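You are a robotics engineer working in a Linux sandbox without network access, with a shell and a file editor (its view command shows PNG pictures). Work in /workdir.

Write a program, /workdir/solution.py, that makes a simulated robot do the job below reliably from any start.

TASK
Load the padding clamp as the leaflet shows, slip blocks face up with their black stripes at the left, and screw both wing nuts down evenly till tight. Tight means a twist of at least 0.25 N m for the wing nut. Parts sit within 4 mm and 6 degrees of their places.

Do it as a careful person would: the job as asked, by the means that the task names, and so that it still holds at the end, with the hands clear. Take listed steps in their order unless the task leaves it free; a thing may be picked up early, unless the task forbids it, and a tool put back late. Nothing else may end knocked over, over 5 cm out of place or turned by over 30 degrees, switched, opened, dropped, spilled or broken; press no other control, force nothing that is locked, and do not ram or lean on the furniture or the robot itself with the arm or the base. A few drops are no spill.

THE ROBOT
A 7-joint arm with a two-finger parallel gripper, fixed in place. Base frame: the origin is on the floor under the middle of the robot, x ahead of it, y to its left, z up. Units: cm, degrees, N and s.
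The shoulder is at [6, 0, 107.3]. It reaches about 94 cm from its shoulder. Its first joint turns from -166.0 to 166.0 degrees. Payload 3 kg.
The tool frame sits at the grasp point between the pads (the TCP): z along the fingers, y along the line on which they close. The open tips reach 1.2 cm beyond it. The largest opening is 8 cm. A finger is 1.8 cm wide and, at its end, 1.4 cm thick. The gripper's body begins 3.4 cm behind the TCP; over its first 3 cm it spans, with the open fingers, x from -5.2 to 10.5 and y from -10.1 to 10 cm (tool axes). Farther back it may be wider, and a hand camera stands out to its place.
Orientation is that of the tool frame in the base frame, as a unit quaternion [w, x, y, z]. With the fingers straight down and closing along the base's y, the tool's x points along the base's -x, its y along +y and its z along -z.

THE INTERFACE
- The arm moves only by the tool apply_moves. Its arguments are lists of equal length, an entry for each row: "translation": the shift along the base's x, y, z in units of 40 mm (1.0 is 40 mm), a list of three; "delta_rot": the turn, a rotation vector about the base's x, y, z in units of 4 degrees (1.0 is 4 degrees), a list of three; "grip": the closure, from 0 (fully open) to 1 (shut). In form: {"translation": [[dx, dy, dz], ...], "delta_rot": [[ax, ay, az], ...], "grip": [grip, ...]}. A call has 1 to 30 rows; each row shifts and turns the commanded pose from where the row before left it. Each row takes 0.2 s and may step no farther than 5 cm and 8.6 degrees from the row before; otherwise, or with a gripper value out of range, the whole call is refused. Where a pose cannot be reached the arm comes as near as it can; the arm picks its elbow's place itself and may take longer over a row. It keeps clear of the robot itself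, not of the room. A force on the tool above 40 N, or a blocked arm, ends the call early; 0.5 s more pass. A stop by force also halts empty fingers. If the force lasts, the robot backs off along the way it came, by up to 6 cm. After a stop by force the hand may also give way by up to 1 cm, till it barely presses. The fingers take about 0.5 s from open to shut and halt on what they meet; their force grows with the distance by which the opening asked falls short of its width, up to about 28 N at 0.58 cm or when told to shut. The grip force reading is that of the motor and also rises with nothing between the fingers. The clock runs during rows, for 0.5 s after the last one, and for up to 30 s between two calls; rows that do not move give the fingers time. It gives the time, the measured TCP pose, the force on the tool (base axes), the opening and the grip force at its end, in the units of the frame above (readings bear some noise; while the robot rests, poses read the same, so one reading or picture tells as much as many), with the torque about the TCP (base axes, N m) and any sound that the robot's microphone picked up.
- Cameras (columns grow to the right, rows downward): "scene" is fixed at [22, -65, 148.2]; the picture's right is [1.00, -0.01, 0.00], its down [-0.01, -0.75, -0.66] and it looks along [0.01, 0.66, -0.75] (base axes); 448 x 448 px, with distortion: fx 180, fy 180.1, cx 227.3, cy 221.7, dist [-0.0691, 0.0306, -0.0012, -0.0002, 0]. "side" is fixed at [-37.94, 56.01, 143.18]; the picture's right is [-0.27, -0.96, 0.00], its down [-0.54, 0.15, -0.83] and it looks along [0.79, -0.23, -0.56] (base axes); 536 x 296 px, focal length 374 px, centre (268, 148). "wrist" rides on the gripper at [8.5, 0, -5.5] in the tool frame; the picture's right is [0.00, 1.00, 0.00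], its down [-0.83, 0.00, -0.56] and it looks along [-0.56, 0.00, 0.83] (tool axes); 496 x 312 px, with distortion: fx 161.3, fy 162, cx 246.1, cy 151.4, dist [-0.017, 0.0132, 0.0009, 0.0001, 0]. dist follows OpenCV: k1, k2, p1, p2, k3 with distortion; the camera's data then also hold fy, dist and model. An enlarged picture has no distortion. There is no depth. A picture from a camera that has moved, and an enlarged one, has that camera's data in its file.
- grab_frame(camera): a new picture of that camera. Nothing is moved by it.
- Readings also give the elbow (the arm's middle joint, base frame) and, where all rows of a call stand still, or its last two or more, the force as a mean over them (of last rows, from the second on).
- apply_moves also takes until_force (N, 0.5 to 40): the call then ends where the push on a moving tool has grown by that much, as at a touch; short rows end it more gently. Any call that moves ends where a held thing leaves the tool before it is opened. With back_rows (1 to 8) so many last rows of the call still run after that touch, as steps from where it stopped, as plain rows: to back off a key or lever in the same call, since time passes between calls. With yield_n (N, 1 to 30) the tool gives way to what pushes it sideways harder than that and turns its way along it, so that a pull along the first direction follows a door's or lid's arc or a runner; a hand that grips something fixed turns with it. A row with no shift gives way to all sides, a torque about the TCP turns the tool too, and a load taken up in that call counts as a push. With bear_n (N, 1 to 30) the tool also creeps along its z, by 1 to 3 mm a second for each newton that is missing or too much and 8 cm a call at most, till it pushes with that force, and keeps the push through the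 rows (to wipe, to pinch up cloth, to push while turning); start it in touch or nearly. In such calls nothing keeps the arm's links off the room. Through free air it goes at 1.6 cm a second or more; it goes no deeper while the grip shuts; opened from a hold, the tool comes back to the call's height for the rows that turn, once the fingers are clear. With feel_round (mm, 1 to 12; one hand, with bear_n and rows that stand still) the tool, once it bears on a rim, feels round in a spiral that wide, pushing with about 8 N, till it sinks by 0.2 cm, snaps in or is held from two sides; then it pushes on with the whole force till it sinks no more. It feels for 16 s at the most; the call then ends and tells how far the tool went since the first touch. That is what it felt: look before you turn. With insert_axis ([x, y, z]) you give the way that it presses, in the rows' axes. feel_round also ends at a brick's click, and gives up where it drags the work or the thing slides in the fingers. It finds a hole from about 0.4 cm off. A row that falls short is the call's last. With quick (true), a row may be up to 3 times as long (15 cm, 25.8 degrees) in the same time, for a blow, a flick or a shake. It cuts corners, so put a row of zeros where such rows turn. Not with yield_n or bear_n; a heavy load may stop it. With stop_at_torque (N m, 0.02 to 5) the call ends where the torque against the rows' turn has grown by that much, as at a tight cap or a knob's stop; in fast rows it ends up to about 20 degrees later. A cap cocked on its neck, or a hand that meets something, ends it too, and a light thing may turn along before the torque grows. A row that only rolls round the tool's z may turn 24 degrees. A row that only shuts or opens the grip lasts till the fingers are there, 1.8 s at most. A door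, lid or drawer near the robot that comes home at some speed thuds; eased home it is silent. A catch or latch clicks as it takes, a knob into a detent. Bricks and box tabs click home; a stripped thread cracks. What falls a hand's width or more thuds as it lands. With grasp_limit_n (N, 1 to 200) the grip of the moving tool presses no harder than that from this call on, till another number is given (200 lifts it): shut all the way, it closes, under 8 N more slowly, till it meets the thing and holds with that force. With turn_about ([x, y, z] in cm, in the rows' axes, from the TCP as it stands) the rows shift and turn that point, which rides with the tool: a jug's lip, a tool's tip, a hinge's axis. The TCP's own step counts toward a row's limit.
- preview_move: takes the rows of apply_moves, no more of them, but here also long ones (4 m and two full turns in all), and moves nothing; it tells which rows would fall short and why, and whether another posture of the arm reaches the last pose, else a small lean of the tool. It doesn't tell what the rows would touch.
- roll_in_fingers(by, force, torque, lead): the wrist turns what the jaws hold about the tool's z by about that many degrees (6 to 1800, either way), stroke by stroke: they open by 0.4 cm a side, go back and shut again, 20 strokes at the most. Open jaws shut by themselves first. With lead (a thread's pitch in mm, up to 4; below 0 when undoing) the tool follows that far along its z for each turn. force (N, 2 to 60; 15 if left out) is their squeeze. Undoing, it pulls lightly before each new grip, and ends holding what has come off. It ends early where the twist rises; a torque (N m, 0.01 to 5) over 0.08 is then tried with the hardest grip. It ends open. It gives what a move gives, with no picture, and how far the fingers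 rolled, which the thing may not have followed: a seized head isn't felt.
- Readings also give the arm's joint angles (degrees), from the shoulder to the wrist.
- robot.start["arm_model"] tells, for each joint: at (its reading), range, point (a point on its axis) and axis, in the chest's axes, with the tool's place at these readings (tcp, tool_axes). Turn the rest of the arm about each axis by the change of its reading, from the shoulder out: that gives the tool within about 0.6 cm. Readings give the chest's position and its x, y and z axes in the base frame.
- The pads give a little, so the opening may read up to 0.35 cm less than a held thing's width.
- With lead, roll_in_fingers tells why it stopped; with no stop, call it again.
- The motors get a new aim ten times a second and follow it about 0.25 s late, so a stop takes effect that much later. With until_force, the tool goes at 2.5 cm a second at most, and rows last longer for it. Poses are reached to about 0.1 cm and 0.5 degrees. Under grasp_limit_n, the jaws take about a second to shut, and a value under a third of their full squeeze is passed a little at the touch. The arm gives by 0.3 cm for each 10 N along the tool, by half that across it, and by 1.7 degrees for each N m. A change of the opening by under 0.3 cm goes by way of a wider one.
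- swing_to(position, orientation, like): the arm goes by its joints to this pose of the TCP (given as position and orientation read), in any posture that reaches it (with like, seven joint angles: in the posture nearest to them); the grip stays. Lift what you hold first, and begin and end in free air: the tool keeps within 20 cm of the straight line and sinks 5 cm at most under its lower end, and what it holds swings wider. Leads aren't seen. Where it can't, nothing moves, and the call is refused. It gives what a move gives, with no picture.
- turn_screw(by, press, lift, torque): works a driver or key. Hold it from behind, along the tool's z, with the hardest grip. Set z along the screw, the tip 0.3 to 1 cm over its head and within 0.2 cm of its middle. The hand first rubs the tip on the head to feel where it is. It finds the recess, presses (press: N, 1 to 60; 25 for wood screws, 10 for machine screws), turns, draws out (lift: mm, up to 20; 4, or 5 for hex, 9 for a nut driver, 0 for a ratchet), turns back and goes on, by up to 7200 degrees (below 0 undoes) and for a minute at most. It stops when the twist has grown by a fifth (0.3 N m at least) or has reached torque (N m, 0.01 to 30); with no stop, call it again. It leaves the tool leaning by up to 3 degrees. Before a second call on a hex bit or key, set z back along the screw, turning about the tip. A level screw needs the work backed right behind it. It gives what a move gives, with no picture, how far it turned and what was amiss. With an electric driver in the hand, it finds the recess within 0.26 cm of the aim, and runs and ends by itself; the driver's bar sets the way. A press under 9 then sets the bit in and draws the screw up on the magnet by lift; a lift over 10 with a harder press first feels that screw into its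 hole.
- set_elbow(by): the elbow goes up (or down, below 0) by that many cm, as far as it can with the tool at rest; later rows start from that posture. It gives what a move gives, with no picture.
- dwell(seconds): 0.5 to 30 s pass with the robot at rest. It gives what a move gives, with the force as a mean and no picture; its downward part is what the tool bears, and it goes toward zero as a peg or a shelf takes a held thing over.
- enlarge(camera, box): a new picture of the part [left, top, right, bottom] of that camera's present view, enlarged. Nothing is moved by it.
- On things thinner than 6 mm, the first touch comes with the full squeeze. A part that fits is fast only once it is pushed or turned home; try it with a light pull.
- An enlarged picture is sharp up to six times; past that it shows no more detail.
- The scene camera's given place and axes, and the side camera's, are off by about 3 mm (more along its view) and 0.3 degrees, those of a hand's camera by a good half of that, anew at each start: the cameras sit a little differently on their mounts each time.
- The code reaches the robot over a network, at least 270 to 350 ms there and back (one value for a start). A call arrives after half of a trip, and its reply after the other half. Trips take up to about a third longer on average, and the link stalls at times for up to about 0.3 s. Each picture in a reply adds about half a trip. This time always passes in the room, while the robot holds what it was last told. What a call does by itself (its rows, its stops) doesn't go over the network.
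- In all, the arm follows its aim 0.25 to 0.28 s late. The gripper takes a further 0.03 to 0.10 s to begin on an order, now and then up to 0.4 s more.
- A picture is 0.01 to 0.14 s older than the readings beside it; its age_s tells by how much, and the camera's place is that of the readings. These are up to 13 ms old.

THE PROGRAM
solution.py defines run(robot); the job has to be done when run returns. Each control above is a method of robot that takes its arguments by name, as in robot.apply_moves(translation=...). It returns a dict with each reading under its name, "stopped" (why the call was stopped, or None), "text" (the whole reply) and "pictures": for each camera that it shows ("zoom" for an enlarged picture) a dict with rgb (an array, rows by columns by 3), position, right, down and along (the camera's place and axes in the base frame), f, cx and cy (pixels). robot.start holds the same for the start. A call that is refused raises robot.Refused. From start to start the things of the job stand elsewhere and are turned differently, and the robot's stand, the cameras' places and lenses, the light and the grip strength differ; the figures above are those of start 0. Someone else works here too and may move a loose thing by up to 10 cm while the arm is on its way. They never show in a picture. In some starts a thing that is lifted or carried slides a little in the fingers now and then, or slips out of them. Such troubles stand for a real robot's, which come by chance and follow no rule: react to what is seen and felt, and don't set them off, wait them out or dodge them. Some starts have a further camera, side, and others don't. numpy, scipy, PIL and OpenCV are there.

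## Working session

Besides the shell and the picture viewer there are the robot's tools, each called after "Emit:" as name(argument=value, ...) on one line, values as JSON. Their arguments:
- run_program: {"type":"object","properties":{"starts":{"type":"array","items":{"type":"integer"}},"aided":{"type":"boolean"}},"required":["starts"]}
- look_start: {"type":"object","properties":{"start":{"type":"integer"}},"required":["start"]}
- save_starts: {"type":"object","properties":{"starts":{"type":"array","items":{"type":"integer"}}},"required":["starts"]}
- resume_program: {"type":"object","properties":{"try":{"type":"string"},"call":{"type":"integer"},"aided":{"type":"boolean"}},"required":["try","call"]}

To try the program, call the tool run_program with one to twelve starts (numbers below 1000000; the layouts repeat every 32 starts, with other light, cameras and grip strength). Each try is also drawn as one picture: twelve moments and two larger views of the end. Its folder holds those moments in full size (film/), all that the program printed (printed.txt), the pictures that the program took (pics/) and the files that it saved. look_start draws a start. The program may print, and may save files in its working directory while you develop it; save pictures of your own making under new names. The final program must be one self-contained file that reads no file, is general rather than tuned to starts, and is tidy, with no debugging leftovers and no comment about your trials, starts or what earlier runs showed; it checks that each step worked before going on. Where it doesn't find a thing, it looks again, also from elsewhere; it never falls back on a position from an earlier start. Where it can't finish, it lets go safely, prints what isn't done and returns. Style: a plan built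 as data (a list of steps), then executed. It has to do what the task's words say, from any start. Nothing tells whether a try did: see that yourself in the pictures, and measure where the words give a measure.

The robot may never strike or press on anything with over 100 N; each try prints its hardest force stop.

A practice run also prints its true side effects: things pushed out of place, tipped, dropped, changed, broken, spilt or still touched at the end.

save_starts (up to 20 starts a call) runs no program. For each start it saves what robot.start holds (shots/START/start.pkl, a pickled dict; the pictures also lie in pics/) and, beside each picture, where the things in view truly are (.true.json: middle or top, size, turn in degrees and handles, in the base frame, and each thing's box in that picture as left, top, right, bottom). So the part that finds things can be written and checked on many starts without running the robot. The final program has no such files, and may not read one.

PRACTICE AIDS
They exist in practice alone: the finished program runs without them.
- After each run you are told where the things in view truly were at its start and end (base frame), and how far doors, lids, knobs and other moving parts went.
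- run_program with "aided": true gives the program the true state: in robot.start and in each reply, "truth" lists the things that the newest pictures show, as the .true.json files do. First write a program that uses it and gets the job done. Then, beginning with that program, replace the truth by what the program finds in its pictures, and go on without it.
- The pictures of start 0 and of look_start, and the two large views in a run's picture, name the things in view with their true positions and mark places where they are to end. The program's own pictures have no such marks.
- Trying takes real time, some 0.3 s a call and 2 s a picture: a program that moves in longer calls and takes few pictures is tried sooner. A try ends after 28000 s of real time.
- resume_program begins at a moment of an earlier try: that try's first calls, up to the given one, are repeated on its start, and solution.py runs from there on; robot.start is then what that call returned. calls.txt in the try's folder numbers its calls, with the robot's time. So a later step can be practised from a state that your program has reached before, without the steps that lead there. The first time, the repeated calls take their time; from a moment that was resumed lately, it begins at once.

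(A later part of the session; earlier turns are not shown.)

Emit:
run_program(starts=[13324,14349,15374,16399,17424,18449,19474,20499,21524,22549])

```text
start 13324: the program ran to its end; ended at 1088 s after 453 calls; force stops 0; side effects: none; picture: runs/048_start13324/film.png
truly, at the start (base frame, cm): yellow slip block middle [29.1, 62.0, 76.8], turned -34.0 degrees; pink slip block middle [24.0, 52.8, 76.8], turned -38.0 degrees; white slip block middle [60.0, 17.9, 76.8], turned -44.0 degrees; green slip block middle [62.8, 29.3, 76.8], turned 134.0 degrees; plywood pressing board middle [80.8, 22.8, 76.8], turned -122.0 degrees; brown clamp bar middle [39.8, 37.7, 76.7], turned -38.0 degrees; wing nut middle [33.4, 70.9, 77.0], turned 80.0 degrees; wing nut middle [25.6, 78.1, 77.0], turned 130.0 degrees; padding clamp middle [47.5, 44.7, 81.9], turned -45.0 degrees
truly, at the end (base frame, cm): yellow slip block middle [47.4, 44.7, 78.3], turned -45.0 degrees; pink slip block middle [47.6, 44.8, 79.9], turned -45.0 degrees; white slip block middle [47.5, 44.8, 81.5], turned -45.0 degrees; green slip block middle [47.6, 44.6, 83.1], turned -45.0 degrees; plywood pressing board middle [47.4, 44.7, 84.7], turned -45.0 degrees; brown clamp bar middle [47.4, 44.7, 86.2], turned -45.0 degrees; wing nut middle [40.6, 51.6, 88.0], turned 164.0 degrees; wing nut middle [54.4, 37.7, 88.0], turned 81.0 degrees; leaflet middle [59.4, 56.6, 89.3], turned -45.0 degrees; padding clamp middle [47.5, 44.7, 81.9], turned -45.0 degrees; red wrapped booklet pack middle [70.3, 70.8, 98.1], turned 135.0 degrees; red wrapped booklet pack middle [70.4, 71.0, 94.7], turned 135.0 degrees
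The clamp is loaded and both wing nuts are tight.

start 14349: the program ran to its end; ended at 1043 s after 439 calls; force stops 0; side effects: none; picture: runs/048_start14349/film.png
truly, at the start (base frame, cm): yellow slip block middle [25.6, 57.4, 76.8], turned -57.0 degrees; pink slip block middle [9.1, 59.1, 76.8], turned 137.0 degrees; white slip block middle [52.9, 18.3, 76.8], turned -36.0 degrees; green slip block middle [63.0, 23.2, 76.8], turned -45.0 degrees; plywood pressing board middle [78.3, 28.2, 76.8], turned -38.0 degrees; brown clamp bar middle [36.1, 32.5, 76.7], turned -44.0 degrees; wing nut middle [32.9, 71.6, 77.0], turned -127.0 degrees; wing nut middle [12.6, 69.7, 77.0], turned 149.0 degrees; padding clamp middle [44.0, 41.2, 81.9], turned -45.0 degrees; leaflet middle [55.9, 53.1, 89.3], turned -45.0 degrees; red wrapped booklet pack middle [66.8, 67.3, 98.1], turned 135.0 degrees
truly, at the end (base frame, cm): yellow slip block middle [44.0, 41.3, 78.3], turned -45.0 degrees; pink slip block middle [43.9, 41.1, 79.9], turned -45.0 degrees; white slip block middle [43.9, 41.2, 81.5], turned -45.0 degrees; green slip block middle [44.0, 41.1, 83.1], turned -46.0 degrees; plywood pressing board middle [44.0, 41.1, 84.7], turned -45.0 degrees; brown clamp bar middle [43.9, 41.1, 86.2], turned -45.0 degrees; wing nut middle [37.1, 48.1, 88.0], turned -17.0 degrees; wing nut middle [50.9, 34.2, 88.0], turned 69.0 degrees; padding clamp middle [44.0, 41.2, 81.9], turned -45.0 degrees; leaflet middle [55.9, 53.1, 89.3], turned -45.0 degrees; red wrapped booklet pack middle [66.8, 67.3, 98.1], turned 135.0 degrees; red wrapped booklet pack middle [66.8, 67.5, 94.7], turned 135.0 degrees
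The clamp is loaded and both wing nuts are tight.

start 15374: the program ran to its end; ended at 1301 s after 563 calls; force stops 0; side effects: none; picture: runs/048_start15374/film.png
truly, at the start (base frame, cm): yellow slip block middle [31.6, 45.8, 76.8], turned -63.0 degrees; pink slip block middle [18.9, 44.7, 76.8], turned -40.0 degrees; white slip block middle [59.5, 3.8, 76.8], turned -48.0 degrees; green slip block middle [66.1, 8.5, 76.8], turned -41.0 degrees; plywood pressing board middle [77.8, 16.4, 76.8], turned 68.0 degrees; brown clamp bar middle [43.2, 19.8, 76.7], turned -28.0 degrees; wing nut middle [35.0, 60.1, 77.0], turned 94.0 degrees; wing nut middle [27.7, 62.3, 77.0], turned 156.0 degrees; padding clamp middle [47.5, 30.5, 81.9], turned -45.0 degrees; leaflet middle [58.7, 42.6, 89.3], turned -44.0 degrees
truly, at the end (base frame, cm): yellow slip block middle [47.5, 30.6, 78.3], turned -45.0 degrees; pink slip block middle [47.5, 30.6, 79.9], turned -45.0 degrees; white slip block middle [47.6, 30.6, 81.5], turned -45.0 degrees; green slip block middle [47.5, 30.7, 83.1], turned -45.0 degrees; plywood pressing board middle [47.4, 30.7, 84.7], turned 135.0 degrees; brown clamp bar middle [47.6, 30.7, 86.2], turned -45.0 degrees; wing nut middle [40.6, 37.5, 88.0], turned 28.0 degrees; wing nut middle [54.4, 23.6, 87.9], turned -145.0 degrees; leaflet middle [58.8, 42.6, 89.3], turned -44.0 degrees; padding clamp middle [47.5, 30.6, 81.9], turned -45.0 degrees; red wrapped booklet pack middle [70.3, 56.7, 98.1], turned 135.0 degrees; red wrapped booklet pack middle [70.4, 56.9, 94.7], turned 135.0 degrees
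Trouble: stopped in row 12: the held thing left the tool; the commanded pose is now the measured one
Trouble: stopped in row 9: the held thing left the tool; the commanded pose is now the measured one
Trouble: the clamp has moved
Trouble: stopped in row 17: the held thing left the tool; the commanded pose is now the measured one
The clamp is loaded and both wing nuts are tight.

start 16399: the program ran to its end; ended at 1025 s after 420 calls; force stops 0; side effects: none; picture: runs/048_start16399/film.png
truly, at the start (base frame, cm): yellow slip block middle [11.1, 69.1, 76.8], turned -17.0 degrees; pink slip block middle [10.0, 51.8, 76.8], turned -49.0 degrees; white slip block middle [48.8, 16.0, 76.8], turned 149.0 degrees; green slip block middle [53.4, 24.4, 76.8], turned -43.0 degrees; plywood pressing board middle [67.8, 23.8, 76.8], turned -50.0 degrees; brown clamp bar middle [31.7, 32.5, 76.7], turned -47.0 degrees; wing nut middle [26.7, 75.0, 77.0], turned -117.0 degrees; wing nut middle [24.7, 65.9, 77.0], turned 58.0 degrees; padding clamp middle [36.9, 41.2, 81.9], turned -45.0 degrees
truly, at the end (base frame, cm): yellow slip block middle [37.1, 41.1, 78.3], turned -45.0 degrees; pink slip block middle [37.0, 41.2, 79.9], turned -45.0 degrees; white slip block middle [36.9, 41.2, 81.5], turned -45.0 degrees; green slip block middle [36.9, 40.9, 83.1], turned -45.0 degrees; plywood pressing board middle [36.8, 41.0, 84.7], turned -45.0 degrees; brown clamp bar middle [36.9, 41.3, 86.2], turned -45.0 degrees; wing nut middle [30.0, 48.1, 88.0], turned 17.0 degrees; wing nut middle [43.8, 34.2, 88.0], turned 154.0 degrees; leaflet middle [48.8, 53.1, 89.3], turned -45.0 degrees; padding clamp middle [36.9, 41.1, 81.9], turned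 -45.0 degrees; red wrapped booklet pack middle [59.7, 67.3, 98.1], turned 135.0 degrees; red wrapped booklet pack middle [59.8, 67.5, 94.7], turned 135.0 degrees
The clamp is loaded and both wing nuts are tight.

start 17424: the program ran to its end; ended at 1054 s after 424 calls; force stops 0; side effects: none; picture: runs/048_start17424/film.png
truly, at the start (base frame, cm): yellow slip block middle [26.1, 59.4, 76.8], turned -48.0 degrees; pink slip block middle [18.8, 53.5, 76.8], turned 135.0 degrees; white slip block middle [59.4, 10.5, 76.8], turned 167.0 degrees; green slip block middle [60.5, 26.6, 76.8], turned -46.0 degrees; plywood pressing board middle [77.7, 26.7, 76.8], turned -41.0 degrees; brown clamp bar middle [42.6, 27.1, 76.7], turned -59.0 degrees; wing nut middle [36.0, 71.8, 77.0], turned -85.0 degrees; wing nut middle [25.9, 72.9, 77.0], turned -55.0 degrees; leaflet middle [55.4, 52.9, 89.3], turned -45.0 degrees; padding clamp middle [44.0, 41.2, 81.9], turned -45.0 degrees; red wrapped booklet pack middle [66.8, 67.3, 98.1], turned 135.0 degrees; red wrapped booklet pack middle [66.8, 67.5, 94.7], turned 135.0 degrees; red wrapped booklet pack middle [66.6, 67.4, 91.3], turned 133.0 degrees
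truly, at the end (base frame, cm): yellow slip block middle [44.1, 41.2, 78.3], turned -45.0 degrees; pink slip block middle [44.0, 41.2, 79.9], turned -45.0 degrees; white slip block middle [44.0, 41.1, 81.5], turned -45.0 degrees; green slip block middle [44.0, 41.1, 83.1], turned -45.0 degrees; plywood pressing board middle [43.8, 41.1, 84.7], turned -45.0 degrees; brown clamp bar middle [43.9, 41.2, 86.2], turned -45.0 degrees; wing nut middle [37.1, 48.1, 88.0], turned -15.0 degrees; wing nut middle [50.9, 34.2, 88.0], turned -96.0 degrees; leaflet middle [55.4, 52.9, 89.3], turned -45.0 degrees; padding clamp middle [44.0, 41.1, 81.9], turned -45.0 degrees; red wrapped booklet pack middle [66.8, 67.3, 98.1], turned 135.0 degrees; red wrapped booklet pack middle [66.8, 67.5, 94.7], turned 135.0 degrees
The clamp is loaded and both wing nuts are tight.

start 18449: the program ran to its end; ended at 1183 s after 492 calls; force stops 0; side effects: none; picture: runs/048_start18449/film.png
truly, at the start (base frame, cm): yellow slip block middle [64.7, 29.8, 76.8], turned -76.0 degrees; pink slip block middle [55.2, 30.6, 76.8], turned -81.0 degrees; white slip block middle [55.6, -19.5, 76.8], turned 73.0 degrees; green slip block middle [65.4, -14.7, 76.8], turned -92.0 degrees; plywood pressing board middle [76.7, -28.8, 76.8], turned 11.0 degrees; brown clamp bar middle [56.2, 4.8, 76.7], turned -96.0 degrees; wing nut middle [76.4, 34.6, 77.0], turned -151.0 degrees; wing nut middle [84.8, 37.2, 77.0], turned 16.0 degrees
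truly, at the end (base frame, cm): yellow slip block middle [65.3, 8.1, 78.3], turned -90.0 degrees; pink slip block middle [65.3, 8.2, 79.9], turned -90.0 degrees; white slip block middle [65.3, 8.0, 81.5], turned -90.0 degrees; green slip block middle [65.1, 8.0, 83.1], turned -90.0 degrees; plywood pressing board middle [65.2, 8.2, 84.7], turned 90.0 degrees; brown clamp bar middle [65.2, 7.9, 86.2], turned -90.0 degrees; wing nut middle [65.2, -1.8, 88.0], turned -70.0 degrees; wing nut middle [65.2, 17.8, 88.0], turned -25.0 degrees; padding clamp middle [65.2, 8.0, 81.9], turned -90.0 degrees; leaflet middle [82.1, 8.0, 89.3], turned -90.0 degrees; red wrapped booklet pack middle [99.8, 10.4, 98.1], turned 90.0 degrees; red wrapped booklet pack middle [100.0, 10.5, 94.7], turned 90.0 degrees
Trouble: stopped in row 7: the held thing left the tool; the commanded pose is now the measured one
Trouble: the left wing nut is no longer where it was
The clamp is loaded and both wing nuts are tight.

start 19474: the program ran to its end; ended at 963 s after 547 calls; force stops 0; side effects: none; picture: runs/048_start19474/film.png
truly, at the start (base frame, cm): yellow slip block middle [16.1, 61.0, 76.8], turned 149.0 degrees; pink slip block middle [15.6, 47.2, 76.8], turned -46.0 degrees; white slip block middle [51.1, 14.5, 76.8], turned -42.0 degrees; green slip block middle [53.8, 25.6, 76.8], turned -58.0 degrees; plywood pressing board middle [70.8, 19.4, 76.8], turned -141.0 degrees; brown clamp bar middle [34.1, 27.8, 76.7], turned -35.0 degrees; wing nut middle [26.9, 69.2, 77.0], turned 45.0 degrees; wing nut middle [15.7, 75.5, 77.0], turned 122.0 degrees; padding clamp middle [36.9, 41.2, 81.9], turned -45.0 degrees; leaflet middle [48.8, 53.1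, 89.3], turned -45.0 degrees
truly, at the end (base frame, cm): yellow slip block middle [37.1, 41.2, 78.4], turned -45.0 degrees; pink slip block middle [37.0, 41.2, 80.0], turned -45.0 degrees; white slip block middle [36.9, 41.2, 81.6], turned -45.0 degrees; green slip block middle [37.0, 41.2, 83.2], turned -45.0 degrees; plywood pressing board middle [37.0, 41.1, 84.8], turned 135.0 degrees; brown clamp bar middle [37.0, 41.2, 86.3], turned -45.0 degrees; wing nut middle [24.4, 61.3, 76.8], turned 121.0 degrees; wing nut middle [43.8, 34.2, 88.7], turned 41.0 degrees; padding clamp middle [36.9, 41.2, 81.9], turned -45.0 degrees; leaflet middle [48.8, 53.1, 89.3], turned -45.0 degrees; red wrapped booklet pack middle [59.7, 67.3, 98.1], turned 135.0 degrees; red wrapped booklet pack middle [59.8, 67.5, 94.7], turned 135.0 degrees
Trouble: stopped in row 20: the held thing left the tool; the commanded pose is now the measured one
Trouble: the hand cannot get at the left wing nut
Trouble: the hand cannot get at the left wing nut
Trouble: the hand cannot get at the left wing nut
Trouble: the hand cannot get at the left wing nut
Trouble: the hand cannot get at the left wing nut
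Trouble: the left wing nut is not in sight
Trouble: the hand cannot get at the left wing nut
Not done: start the left wing nut; screw both wing nuts down evenly till tight; try both wing nuts once more; take the hand away

start 20499: the program ran to its end; ended at 1191 s after 513 calls; force stops 0; side effects: none; picture: runs/048_start20499/film.png
truly, at the start (base frame, cm): yellow slip block middle [35.3, 56.5, 76.8], turned -36.0 degrees; pink slip block middle [21.0, 55.1, 76.8], turned 105.0 degrees; white slip block middle [57.4, 18.0, 76.8], turned -52.0 degrees; green slip block middle [66.0, 26.1, 76.8], turned -49.0 degrees; plywood pressing board middle [79.7, 19.0, 76.8], turned 39.0 degrees; brown clamp bar middle [43.0, 33.3, 76.7], turned -47.0 degrees; wing nut middle [35.9, 70.8, 77.0], turned -46.0 degrees; wing nut middle [34.4, 78.7, 77.0], turned -87.0 degrees; padding clamp middle [51.1, 41.2, 81.9], turned -45.0 degrees; leaflet middle [62.4, 52.9, 89.3], turned -44.0 degrees
truly, at the end (base frame, cm): yellow slip block middle [51.1, 41.2, 78.3], turned -45.0 degrees; pink slip block middle [51.1, 41.2, 79.9], turned -45.0 degrees; white slip block middle [51.0, 41.1, 81.5], turned -45.0 degrees; green slip block middle [51.1, 41.1, 83.1], turned -45.0 degrees; plywood pressing board middle [51.2, 41.1, 84.7], turned -45.0 degrees; brown clamp bar middle [51.1, 41.3, 86.2], turned -45.0 degrees; wing nut middle [58.0, 34.2, 88.0], turned -101.0 degrees; wing nut middle [44.1, 48.1, 88.0], turned -82.0 degrees; leaflet middle [62.4, 52.9, 89.3], turned -44.0 degrees; padding clamp middle [51.1, 41.2, 81.9], turned -45.0 degrees; red wrapped booklet pack middle [73.9, 67.3, 98.1], turned 135.0 degrees; red wrapped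 booklet pack middle [73.9, 67.5, 94.7], turned 135.0 degrees
Trouble: stopped in row 7: the held thing left the tool; the commanded pose is now the measured one
Trouble: stopped in row 8: the held thing left the tool; the commanded pose is now the measured one
The clamp is loaded and both wing nuts are tight.

start 21524: the program ran to its end; ended at 1061 s after 448 calls; force stops 0; side effects: none; picture: runs/048_start21524/film.png
truly, at the start (base frame, cm): yellow slip block middle [30.9, 54.8, 76.8], turned -67.0 degrees; pink slip block middle [23.5, 46.7, 76.8], turned -52.0 degrees; white slip block middle [57.0, 14.8, 76.8], turned -36.0 degrees; green slip block middle [63.8, 21.4, 76.8], turned -41.0 degrees; plywood pressing board middle [75.7, 22.2, 76.8], turned -49.0 degrees; brown clamp bar middle [38.7, 30.4, 76.7], turned -35.0 degrees; wing nut middle [16.8, 60.8, 77.0], turned 141.0 degrees; wing nut middle [22.4, 67.8, 77.0], turned -150.0 degrees; padding clamp middle [47.5, 37.6, 81.9], turned -45.0 degrees; leaflet middle [59.4, 49.5, 89.3], turned -45.0 degrees
truly, at the end (base frame, cm): yellow slip block middle [47.6, 37.7, 78.3], turned -45.0 degrees; pink slip block middle [47.6, 37.6, 79.9], turned -45.0 degrees; white slip block middle [47.4, 37.7, 81.5], turned -45.0 degrees; green slip block middle [47.7, 37.6, 83.1], turned -45.0 degrees; plywood pressing board middle [47.6, 37.6, 84.7], turned -45.0 degrees; brown clamp bar middle [47.6, 37.6, 86.2], turned -45.0 degrees; wing nut middle [54.4, 30.7, 88.0], turned 78.0 degrees; wing nut middle [40.6, 44.5, 88.0], turned -91.0 degrees; leaflet middle [59.4, 49.5, 89.3], turned -45.0 degrees; padding clamp middle [47.5, 37.6, 81.9], turned -45.0 degrees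; red wrapped booklet pack middle [70.3, 63.8, 98.1], turned 135.0 degrees; red wrapped booklet pack middle [70.4, 63.9, 94.7], turned 135.0 degrees
The clamp is loaded and both wing nuts are tight.

start 22549: the program ran to its end; ended at 1250 s after 557 calls; force stops 0; side effects: none; picture: runs/048_start22549/film.png
truly, at the start (base frame, cm): yellow slip block middle [15.1, 63.9, 76.8], turned 140.0 degrees; pink slip block middle [13.0, 49.7, 76.8], turned -47.0 degrees; white slip block middle [48.5, 13.1, 76.8], turned -48.0 degrees; green slip block middle [57.5, 21.4, 76.8], turned -57.0 degrees; plywood pressing board middle [62.0, 8.1, 76.8], turned -128.0 degrees; brown clamp bar middle [33.4, 31.5, 76.7], turned -40.0 degrees; wing nut middle [28.8, 53.1, 77.0], turned -46.0 degrees; wing nut middle [27.2, 60.5, 77.0], turned 31.0 degrees; padding clamp middle [40.4, 37.6, 81.9], turned -45.0 degrees; leaflet middle [52.4, 49.5, 89.3], turned -45.0 degrees
truly, at the end (base frame, cm): yellow slip block middle [40.6, 37.6, 78.3], turned -45.0 degrees; pink slip block middle [40.4, 37.7, 79.9], turned -45.0 degrees; white slip block middle [40.5, 37.6, 81.5], turned -45.0 degrees; green slip block middle [40.6, 37.6, 83.1], turned -45.0 degrees; plywood pressing board middle [40.5, 37.7, 84.7], turned -45.0 degrees; brown clamp bar middle [40.5, 37.6, 86.2], turned -45.0 degrees; wing nut middle [47.4, 30.7, 88.0], turned 82.0 degrees; wing nut middle [33.5, 44.5, 88.0], turned -80.0 degrees; padding clamp middle [40.5, 37.6, 81.9], turned -45.0 degrees; leaflet middle [52.4, 49.5, 89.3], turned -45.0 degrees; red wrapped booklet pack middle [63.3, 63.8, 98.1], turned 135.0 degrees; red wrapped booklet pack middle [63.3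, 63.9, 94.7], turned 135.0 degrees
Trouble: stopped in row 8: the held thing left the tool; the commanded pose is now the measured one
Trouble: stopped in row 7: the held thing left the tool; the commanded pose is now the measured one
Trouble: the pressing board does not lie in its place
Trouble: stopped in row 13: the held thing left the tool; the commanded pose is now the measured one
The clamp is loaded and both wing nuts are tight.
```

```bash
cd /workdir && ls && ls dev src && cat dev/build.sh && wc -l solution.py src/*.py && md5sum solution.py
```

```text
__pycache__
dev
pics
runs
shots
solution.py
src
start0
dev:
build.sh
cal.pkl
chk.py
collect.py
common.py
data.py
e.py
ed.py
hand.py
hook.py
lay.pkl
lay.py
lg.sh
lib0.py
lib1.py
m1.png
m2.png
m3.png
meas.py
mont.py
mv.py
obs.pkl
pp.sh
raw.sh
res.py
sheet.py
sheet_a.png
sheet_b.png
sheet_c.png
short.py
slip.py
snag.py
spy.py
src_v1
src_v2
state.py
t1.py
t10.py
t11.py
t12.py
t13.py
t14.py
t15.py
t16.py
t17.py
t18.py
t19.py
t2.py
t20.py
t21.py
t22.py
t23.py
t3.py
t4.py
t5.py
t6.py
t7.py
t8.py
t9.py
tab.py
tab.txt
tr.sh
tri.py
v1.py
v2.py
v3.py
vw.py
x1.py
x2.py
x3.py
x4.py

src:
a_geometry.py
b_things.py
c_vision.py
d_planning.py
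e_arm.py
f_job.py
#!/bin/bash
cd /workdir; cat src/*.py > solution.py; for f in "$@"; do cat dev/$f.py >> solution.py; done; python -c "import ast;ast.parse(open('/workdir/solution.py').read())"
  1305 solution.py
   113 src/a_geometry.py
   124 src/b_things.py
   209 src/c_vision.py
   300 src/d_planning.py
   108 src/e_arm.py
   451 src/f_job.py
  2610 total
99a68f4af98eb2bda0483b798c2fcfe4  solution.py
```

```bash
cd /workdir && sed -n 1,420p solution.py
```

```text
"""Load the padding clamp and screw both wing nuts down.

Lengths are in cm and angles in degrees. A pose is [x, y, z, yaw, pitch, roll].
Bench frame: origin on the table under the clamp's middle, x to the right, y to the back, z up.
Hand frame: origin at the TCP, z up towards the wrist, y along the jaws, the camera at -x.
A box is the 4 x 4 matrix that maps the cube from -1 to 1 onto it.
"""
from contextlib import suppress
from dataclasses import dataclass, field, replace
from functools import cache
from itertools import islice, product

import cv2
import numpy as np
from numpy.linalg import inv, norm
from scipy.ndimage import gaussian_filter1d
from scipy.spatial.transform import Rotation


class Trouble(Exception):
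    """Something did not go as planned."""


# ---------------------------------------------------------------- geometry

def pose(x=0.0, y=0.0, z=0.0, yaw=0.0, pitch=0.0, roll=0.0):
    return np.array([x, y, z, yaw, pitch, roll], float)


def wrap(angle, near=0.0, period=360.0):
    return (angle - near + period / 2) % period - period / 2 + near


def matrix(poses):
    poses = np.asarray(poses, float)
    flat = poses.reshape(-1, 6)
    frames = np.tile(np.eye(4), (len(flat), 1, 1))
    frames[:, :3, :3] = Rotation.from_euler('ZYX', flat[:, 3:], degrees=True).as_matrix()
    frames[:, :3, 3] = flat[:, :3]
    return frames.reshape(poses.shape[:-1] + (4, 4))


def frame(*values, **named):
    return matrix(pose(*values, **named))


def pose_of(frames, near=0.0):
    flat = frames.reshape(-1, 4, 4)
    turns = flat[:, :3, :3]
    angles = np.degrees([np.arctan2(turns[:, 1, 0], turns[:, 0, 0]),
                         np.arcsin(np.clip(-turns[:, 2, 0], -1, 1)),
                         np.arctan2(turns[:, 2, 1], turns[:, 2, 2])])
    angles[0] = wrap(angles[0], near)
    return np.c_[flat[:, :3, 3], angles.T].reshape(frames.shape[:-2] + (6,))


def moved(by, points):
    return np.asarray(points) @ by[:3, :3].T + by[:3, 3]


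def unit(vectors):
    return vectors / np.maximum(norm(vectors, axis=-1, keepdims=True), 1e-9)


def dot(first, second):
    return np.sum(first * second, axis=-1)


def span(extent):
    """An interval, given by its ends or by its half width about zero."""
    return sorted(extent) if isinstance(extent, tuple) else (-extent, extent)


def boxes(*extents):
    ends = np.array([[span(side) for side in extent] for extent in extents], float)
    result = np.tile(np.eye(4), (len(ends), 1, 1))
    result[:, :3, 3] = ends.mean(-1)
    result[:, range(3), range(3)] = np.diff(ends)[..., 0] / 2
    return result


def grown(solids, margin):
    result = solids.copy()
    result[..., :3, :3] *= 1 + margin / norm(solids[..., :3, :3], axis=-2, keepdims=True)
    return result


def corners(solids):
    return np.concatenate([moved(box, list(product((-1, 1), repeat=3))) for box in solids])


def gaps(first, second):
    """Separation of boxes, pair by pair, along their best separating axis."""
    one, other = (np.swapaxes(box[:, :3, :3], 1, 2) for box in (first, second))
    crossed = np.cross(one[:, :, None], other[:, None, :]).reshape(-1, 9, 3)
    axes = unit(np.concatenate([one, other, crossed], axis=1) + 1e-7)
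    apart = np.abs(dot(axes, (first - second)[:, None, :3, 3]))
    for box in (first, second):
        apart -= np.abs(axes @ box[:, :3, :3]).sum(-1)
    return apart.max(-1)


def hidden(eye, points, solids):
    """Which points have one of the boxes between them and the eye."""
    blocked = np.zeros(len(points), bool)
    targets = points + 0.12 * unit(eye - points)
    for inward in inv(solids):
        start = moved(inward, eye)
        way = moved(inward, targets) - start + 1e-9
        low, high = (-1 - start) / way, (1 - start) / way
        enter, leave = np.minimum(low, high).max(1), np.maximum(low, high).min(1)
        blocked |= (enter < leave) & (enter < 1) & (leave > 0)
    return blocked


# ---------------------------------------------------------------- the things

# Kinds of edge: against the background, bright to the left, a thin dark line, any change.
OUTLINE, STEP, LINE, CREASE = range(4)
TABLE_COLOUR = (190, 187, 190)
PAPER = {'yellow': (222, 222, 138), 'pink': (197, 159, 175),
         'white': (205, 209, 213), 'green': (162, 198, 160)}
LAYER = 1.6
GUIDE_TOP = 9.1
STUD_X, STUD_TOP = 9.8, 11.8
BAR_TOP = 6 * LAYER + 1.4
WING = [(0.85, 1.3), (1.4, 2.05), (1.85, 2.05), (2.07, 1.8), (2.07, 1.2), (1.45, 0.4)]
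LEAFLET_FACE = frame(y=7.3, z=0.3, roll=60)


def edges(path, kind, radius=0.0, spacing=0.35):
    """Rows of point, tangent, kind and rounding radius along a path."""
    rows = []
    for start, end in zip(np.array(path[:-1], float), np.array(path[1:], float)):
        count = max(1, round(norm(end - start) / spacing))
        rows += [[*(start + (end - start) * (i + 0.5) / count), *unit(end - start), kind, radius]
                 for i in range(count)]
    return np.array(rows)


def rectangle(x, y, z):
    (left, right), (front, back) = span(x), span(y)
    return [(left, front, z), (right, front, z), (right, back, z), (left, back, z), (left, front, z)]


def circle(x, radius, z):
    return [(x + radius * np.cos(a), radius * np.sin(a), z) for a in np.linspace(0, 2 * np.pi, 33)]


def outline(solids, radius=0.0):
    """Every edge of the boxes, both ways round; a view picks those that it sees as the outline."""
    sides = [(start, end) for start, end in product(product((-1, 1), repeat=3), repeat=2)
             if np.count_nonzero(np.subtract(start, end)) == 1]
    return np.concatenate([edges(moved(core, side), OUTLINE, radius)
                           for core, side in product(grown(solids, -radius), sides)])


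@dataclass(eq=False)
class Shape:
    solids: np.ndarray
    edges: np.ndarray
    top: float = 0.0                            # height of the face that is seen from above
    paint: list = field(default_factory=list)   # that face as (polygon, colour), from the ground up
    period: float = 180.0                       # the turn after which it looks the same
    twins: list = field(default_factory=list)   # poses that a coarse look does not tell apart


def slab_paint(x, y, colour):
    return [(rectangle(x + 0.9, y + 0.9, 0), TABLE_COLOUR), (rectangle(x, y, 0), colour)]


def slip_block(colour):
    solids, stripe = boxes((7, 2.7, (0, LAYER))), rectangle((-6.4, -5.2), 2.5, LAYER)
    marks = [outline(solids), edges(rectangle(7, 2.7, LAYER), STEP), edges(stripe[::-1], STEP, spacing=0.2)]
    marks += [edges([(-2, y, LAYER), (6.3, y, LAYER)], LINE) for y in (0.24, -0.86, -1.96)]
    paint = [(stripe, (50, 50, 50)),
             (rectangle((-4.15, 1.55), (1.55, 2.25), 0), np.multiply(colour, 0.7)),
             (rectangle((2.9, 6.4), (1.55, 2.25), 0), np.multiply(colour, (1, 0.75, 0.75)))]
    return Shape(solids, np.concatenate(marks), LAYER, slab_paint(7, 2.7, colour) + paint, 360.0,
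                 [pose(), pose(-11.6, yaw=180)])


def plank(x, y, height, colour, holes=()):
    solids, rim = boxes((x, y, (0, height))), rectangle(x - 0.04, y - 0.04, height - 0.04)
    holes = [circle(place, 0.52, height) for place in holes]
    marks = [outline(solids, 0.12), edges(rim, CREASE), *(edges(hole, CREASE) for hole in holes)]
    marks += [edges(end, CREASE, spacing=0.15) for end in (rim[1:3], rim[3:5])]
    paint = slab_paint(x, y, colour) + [(hole, (45, 35, 30)) for hole in holes]
    return Shape(solids, np.concatenate(marks), height, paint,
                 twins=[pose(slide, yaw=yaw) for slide, yaw in product((0, -1.1, 1.1), (0, -4, 4))])


def wing_edges(placed, profile, faces):
    return [edges(moved(placed, [(side * x, y, z) for x, z in profile]), CREASE, spacing=0.12)
            for side, y in product((-1, 1), faces)]


def wing_nut():
    rims = [edges(circle(0, 0.45, 1.15)[::-1], STEP), edges(circle(0, 0.86, 1.15), CREASE)]
    return Shape(boxes((0.9, 0.9, (0, 1.1)), (2.07, 0.2, (0.3, 2.05))),
                 np.concatenate(rims + wing_edges(np.eye(4), WING[:4], (-0.17, 0.17))),
                 twins=[pose(yaw=yaw) for yaw in range(0, 180, 15)])


def fallen_nut(lean):
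    """A wing nut on its side, with its wings towards +y and the tip of one of them on the table."""
    axle = frame(0, -1.03, 0.9, roll=-90)
    placed = axle @ frame(yaw=lean)
    rims = [edges(moved(axle, circle(0, 0.88, z)[19:30]), CREASE) for z in (0, 1.15)]
    return Shape(placed @ NUT.solids, np.concatenate(rims + wing_edges(placed, WING, [-0.2])), period=360.0,
                 twins=[pose(yaw=yaw) for yaw in range(0, 360, 15)])


def padding_clamp():
    base = boxes((12, 4.5, (0, LAYER)))
    walls = boxes(*[((side * 7.1, side * 7.42), 3.2, (LAYER, GUIDE_TOP)) for side in (-1, 1)],
                  *[((side * 5.6, side * 7.1), (lip * 2.87, lip * 3.22), (LAYER, GUIDE_TOP))
                    for side, lip in product((-1, 1), repeat=2)])
    studs = boxes(*[((x - 0.4, x + 0.4), 0.4, (LAYER, STUD_TOP)) for x in (-STUD_X, STUD_X)])
    return Shape(np.concatenate([base, walls, studs]), np.concatenate([outline(base, 0.28), outline(walls, 0.08)]),
                 LAYER, [(rectangle(13.5, 6, 0), TABLE_COLOUR), (rectangle(12, 4.5, 0), (62, 68, 76))],
                 twins=[pose(0, y, 0, yaw) for y, yaw in product(np.arange(-1.5, 2, 0.5), (0, -5, 5))])


def leaflet():
    card, foot = boxes((21, (0, 30.2), (-0.3, 0))), boxes((21, (7.4, 26.5), (0, 0.3)))
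    rim, panel = rectangle(21, (0, 30.2), 0), rectangle((1.0, 19.3), (1.2, 8.05), 0)
    return Shape(np.concatenate([LEAFLET_FACE @ card, foot]),
                 np.concatenate([edges(moved(LEAFLET_FACE, rim), CREASE, spacing=0.8),
                                 edges(moved(LEAFLET_FACE, panel[::-1]), STEP)]))


BLOCKS = {name: slip_block(colour) for name, colour in PAPER.items()}
BOARD = plank(7, 2.7, LAYER, (175, 143, 98))
BAR = plank(11.6, 1.4, 1.4, (122, 86, 60), (-STUD_X, STUD_X))
NUT, CLAMP, LEAFLET = wing_nut(), padding_clamp(), leaflet()
FALLEN_NUTS = [fallen_nut(-20), fallen_nut(20)]


# ---------------------------------------------------------------- seeing

# How far the pose of a thing may differ from the guess.
ON_TABLE, IN_JAWS, ANYHOW = pose(2, 2, 0, 15), pose(1, 0.1, 0.5, 1, 8, 1), pose(1, 1, 0.5, 8, 3, 1)


@dataclass(eq=False)
class View:
    """An enlarged picture of the hand camera."""
    rgb: np.ndarray
    focal: float
    centre: np.ndarray
    camera: np.ndarray   # the camera's frame: x right, y down, z ahead
    blinds: np.ndarray   # boxes that block the sight

    @property
    def eye(self):
        return self.camera[:3, 3]

    def pixels(self, points):
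        local = moved(inv(self.camera), points)
        return local[..., :2] / np.maximum(local[..., 2:], 0.01) * self.focal + self.centre

    def colours(self, points):
        return cv2.remap(self.rgb, self.pixels(points).astype(np.float32), None,
                         cv2.INTER_LINEAR, borderMode=cv2.BORDER_REPLICATE)

    def sees(self, points):
        pixels = self.pixels(points)
        framed = np.all((pixels > 2) & (pixels < np.subtract(self.rgb.shape[1::-1], 3)), axis=1)
        return framed & ~hidden(self.eye, points, self.blinds)


def tones(rgb):
    """Brightness and two hues, in which light and colour cast are mere offsets."""
    red, green, blue = np.moveaxis(np.log(np.asarray(rgb, np.float32) + 30), -1, 0)
    return np.stack([(red + green + blue) / 3, 3 * (red - green), 2 * (green - blue)], axis=-1)


def plan_of(view, middle, radius, scale):
    """The picture laid out level round `middle`: the points, which of them are in sight, and their tones."""
    ticks = np.arange(-radius, radius, 1 / scale)
    grid = np.stack([*np.meshgrid(ticks, ticks), np.zeros((len(ticks),) * 2)], axis=-1) + middle
    seen = view.sees(grid.reshape(-1, 3)).reshape(grid.shape[:2])
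    return grid, seen, cv2.GaussianBlur(tones(view.colours(grid)), (0, 0), 0.8)


def peaks_of(scores, grid, yaws, least, apart):
    """The frames on the table with the highest scores."""
    found = []
    while len(found) < 8 and scores.max() > least:
        turn, row, column = np.unravel_index(scores.argmax(), scores.shape)
        found.append(frame(*grid[row, column, :2], yaw=yaws[turn]))
        scores[:, norm(grid - grid[row, column], axis=-1) < apart] = 0
    return found


def search(view, shape, middle, radius, scale):
    """Where on the table the shape's paint matches the picture."""
    grid, seen, plan = plan_of(view, (*middle[:2], shape.top), radius, scale)
    plan += np.random.default_rng(0).normal(0, 0.03, plan.shape).astype(np.float32)
    half = int(norm(np.array(shape.paint[0][0])[:, :2], axis=1).max() * scale) + 1
    size, yaws = 2 * half + 1, np.arange(0, shape.period, 6)
    scores = []
    for yaw in yaws:
        canvas = np.full((4 * size, 4 * size, 4), (*shape.paint[0][1], 0), np.float32)
        for polygon, colour in shape.paint:
            ring = moved(frame(yaw=yaw), polygon)[:, :2] * 4 * scale + 2 * size - 0.5
            cv2.fillPoly(canvas, [np.int32(ring.round())], (*map(float, colour), 1.0))
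        canvas = cv2.resize(canvas, (size, size), interpolation=cv2.INTER_AREA)
        pattern = cv2.GaussianBlur(tones(canvas[..., :3]), (0, 0), 0.8)
        scores.append(cv2.matchTemplate(plan, pattern, cv2.TM_CCOEFF_NORMED, mask=np.uint8(canvas[..., 3] > 0.5)))
    inner = np.s_[half:-half, half:-half]
    scores = np.nan_to_num(scores) * seen[inner]
    return peaks_of(scores, grid[inner], yaws, max(0.3, scores.max() - 0.25), 0.35 * half / scale)


def specks(view, middle, radius):
    """Where small things lie on the table: edges of all directions, with plain ground round them."""
    scale = 5
    grid, seen, plan = plan_of(view, (*middle[:2], 1), radius, scale)
    along_y, along_x = np.gradient(plan[..., 0] * scale)
    xx, xy, yy = (cv2.GaussianBlur(term * seen, (0, 0), 0.9 * scale)
                  for term in (along_x ** 2, along_x * along_y, along_y ** 2))
    busy = np.sqrt(np.maximum((xx + yy) / 2 - np.hypot((xx - yy) / 2, xy), 0))
    ring = np.float32(abs(np.hypot(*np.mgrid[-22:23, -22:23]) / scale - 3.8) < 0.5)
    scores = (busy - 1.5 * cv2.filter2D(busy, -1, ring / ring.sum())) * seen
    return peaks_of(scores[None], grid, [0], 0.1, 2.5)


def visible_edges(view, shape, placed):
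    """Edge points in sight, with the direction across each edge and its kind."""
    points = moved(placed, shape.edges[:, :3])
    across = unit(np.cross(points - view.eye, shape.edges[:, 3:6] @ placed[:3, :3].T))
    points += shape.edges[:, 7:] * across
    kinds, solids = shape.edges[:, 6].astype(int), placed @ shape.solids
    beside = points + (0.03 + 0.45 * shape.edges[:, 7:]) * across
    masked = (kinds == OUTLINE) & hidden(view.eye, beside + 30 * unit(beside - view.eye), solids)
    keep = view.sees(points) & ~masked
    return points[keep], across[keep], kinds[keep]


def trace(view, shape, placed, reach):
    """Look for each edge within `reach` of where it should be.

    Gives the points, the directions across, the offsets found, their trust and a pixel's size there.
    """
    points, across, kinds = visible_edges(view, shape, placed)
    if len(points) < 10:
        raise Trouble('a thing is out of sight')
    pixel = 0.01 / norm(view.pixels(points + 0.01 * across) - view.pixels(points), axis=1)
    extent = max(2.5, reach / np.median(pixel))
    steps = np.arange(-round(2 * extent) - 5, round(2 * extent) + 6) / 2
    profile = view.colours(points[:, None] + (pixel[:, None] * steps)[..., None] * across[:, None])
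    change = 2 * norm(gaussian_filter1d(profile, 1.6, axis=1, order=1), axis=2) / np.sqrt(3)
    fall = -2 * gaussian_filter1d(profile.max(2), 1.6, axis=1, order=1)
    dip = -3 * np.gradient(fall, axis=1)
    strength = np.choose(kinds[:, None], [change, fall, dip, change])
    peaks = (strength >= np.roll(strength, 1, 1)) & (strength > np.roll(strength, -1, 1)) & (abs(steps) <= extent)
    rating = np.where(peaks, strength, 0) * (1 - 0.5 * (steps / extent) ** 2)
    index, best = np.arange(len(points)), rating.argmax(1)
    before, peak, after = (strength[index, np.clip(best + k, 0, len(steps) - 1)] for k in (-1, 0, 1))
    shift = np.clip((after - before) / (4 * np.maximum(2 * peak - before - after, 1e-6)), -0.5, 0.5)
    trust = np.clip((rating[index, best] - 2) / 6, 0, 1)
    return points, across, (steps[best] + shift) * pixel, trust, pixel


def levers(about, points, across):
    """How far each edge moves across itself for a small change of the pose of the frame `about`."""
    points, across = moved(inv(about), points), across @ about[:3, :3]
    return np.c_[across, np.radians(np.cross(points, across))[:, ::-1]]


def solve(rows, offsets, trust, pixel, freedom, drift, reach):
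    """Robust step of the unknowns, whose total `drift` is expected to stay within about `freedom`."""
    stiffness = 1 / np.maximum(freedom, 1e-5) ** 2
    step = np.zeros(len(drift))
    for share in (1, 0.6, 0.4, 0.25, 0.15, 0.1, 0.1):
        misfit = (offsets - rows @ step) / np.maximum(share * reach, pixel)
        weighted = rows.T * trust / (1 + misfit ** 2) ** 2 / (1.5 * pixel) ** 2
        step = np.linalg.solve(weighted @ rows + np.diag(stiffness), weighted @ offsets - stiffness * drift)
    return step


def narrowing(reach):
    return reach * np.array([1, 1, 0.6, 0.3, 0.15, 0, 0])


def agreement(view, shape, placed):
    """The share of the edges that lie where they should; the shape's ends count as much as its sides."""
    _, across, offsets, trust, pixel = trace(view, shape, placed, 0)
    met = trust * np.exp(-(offsets / np.maximum(1.5 * pixel, 0.06)) ** 2 / 2)
    weights = (across @ placed[:3, :2]) ** 2
    return np.sqrt(np.prod(met @ weights / (weights.sum(0) + 0.01)))


def fit(view, shape, placed, freedom, reach):
    """Draw a shape onto its edges in the picture: its frame and how well it agrees."""
    drift = np.zeros(6)
    for width in narrowing(reach):
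        points, across, *found = trace(view, shape, placed, width)
        step = solve(levers(placed, points, across), *found, freedom, drift, width)
        placed, drift = placed @ matrix(step), drift + step
    return placed, agreement(view, shape, placed)


def best_fit(view, shape, guesses, freedom, reach):
    best = np.eye(4), 0.0
    for guess in guesses:
        with suppress(Trouble):
            best = max(best, fit(view, shape, guess, freedom, reach), key=lambda result: result[1])
    return best


def offset(shape, one, other):
    """How far apart the shape's corners lie in two placings."""
    return norm(moved(one - other, corners(shape.solids)), axis=1).max()


def hue(view, points):
    points = points[view.sees(points)]
```

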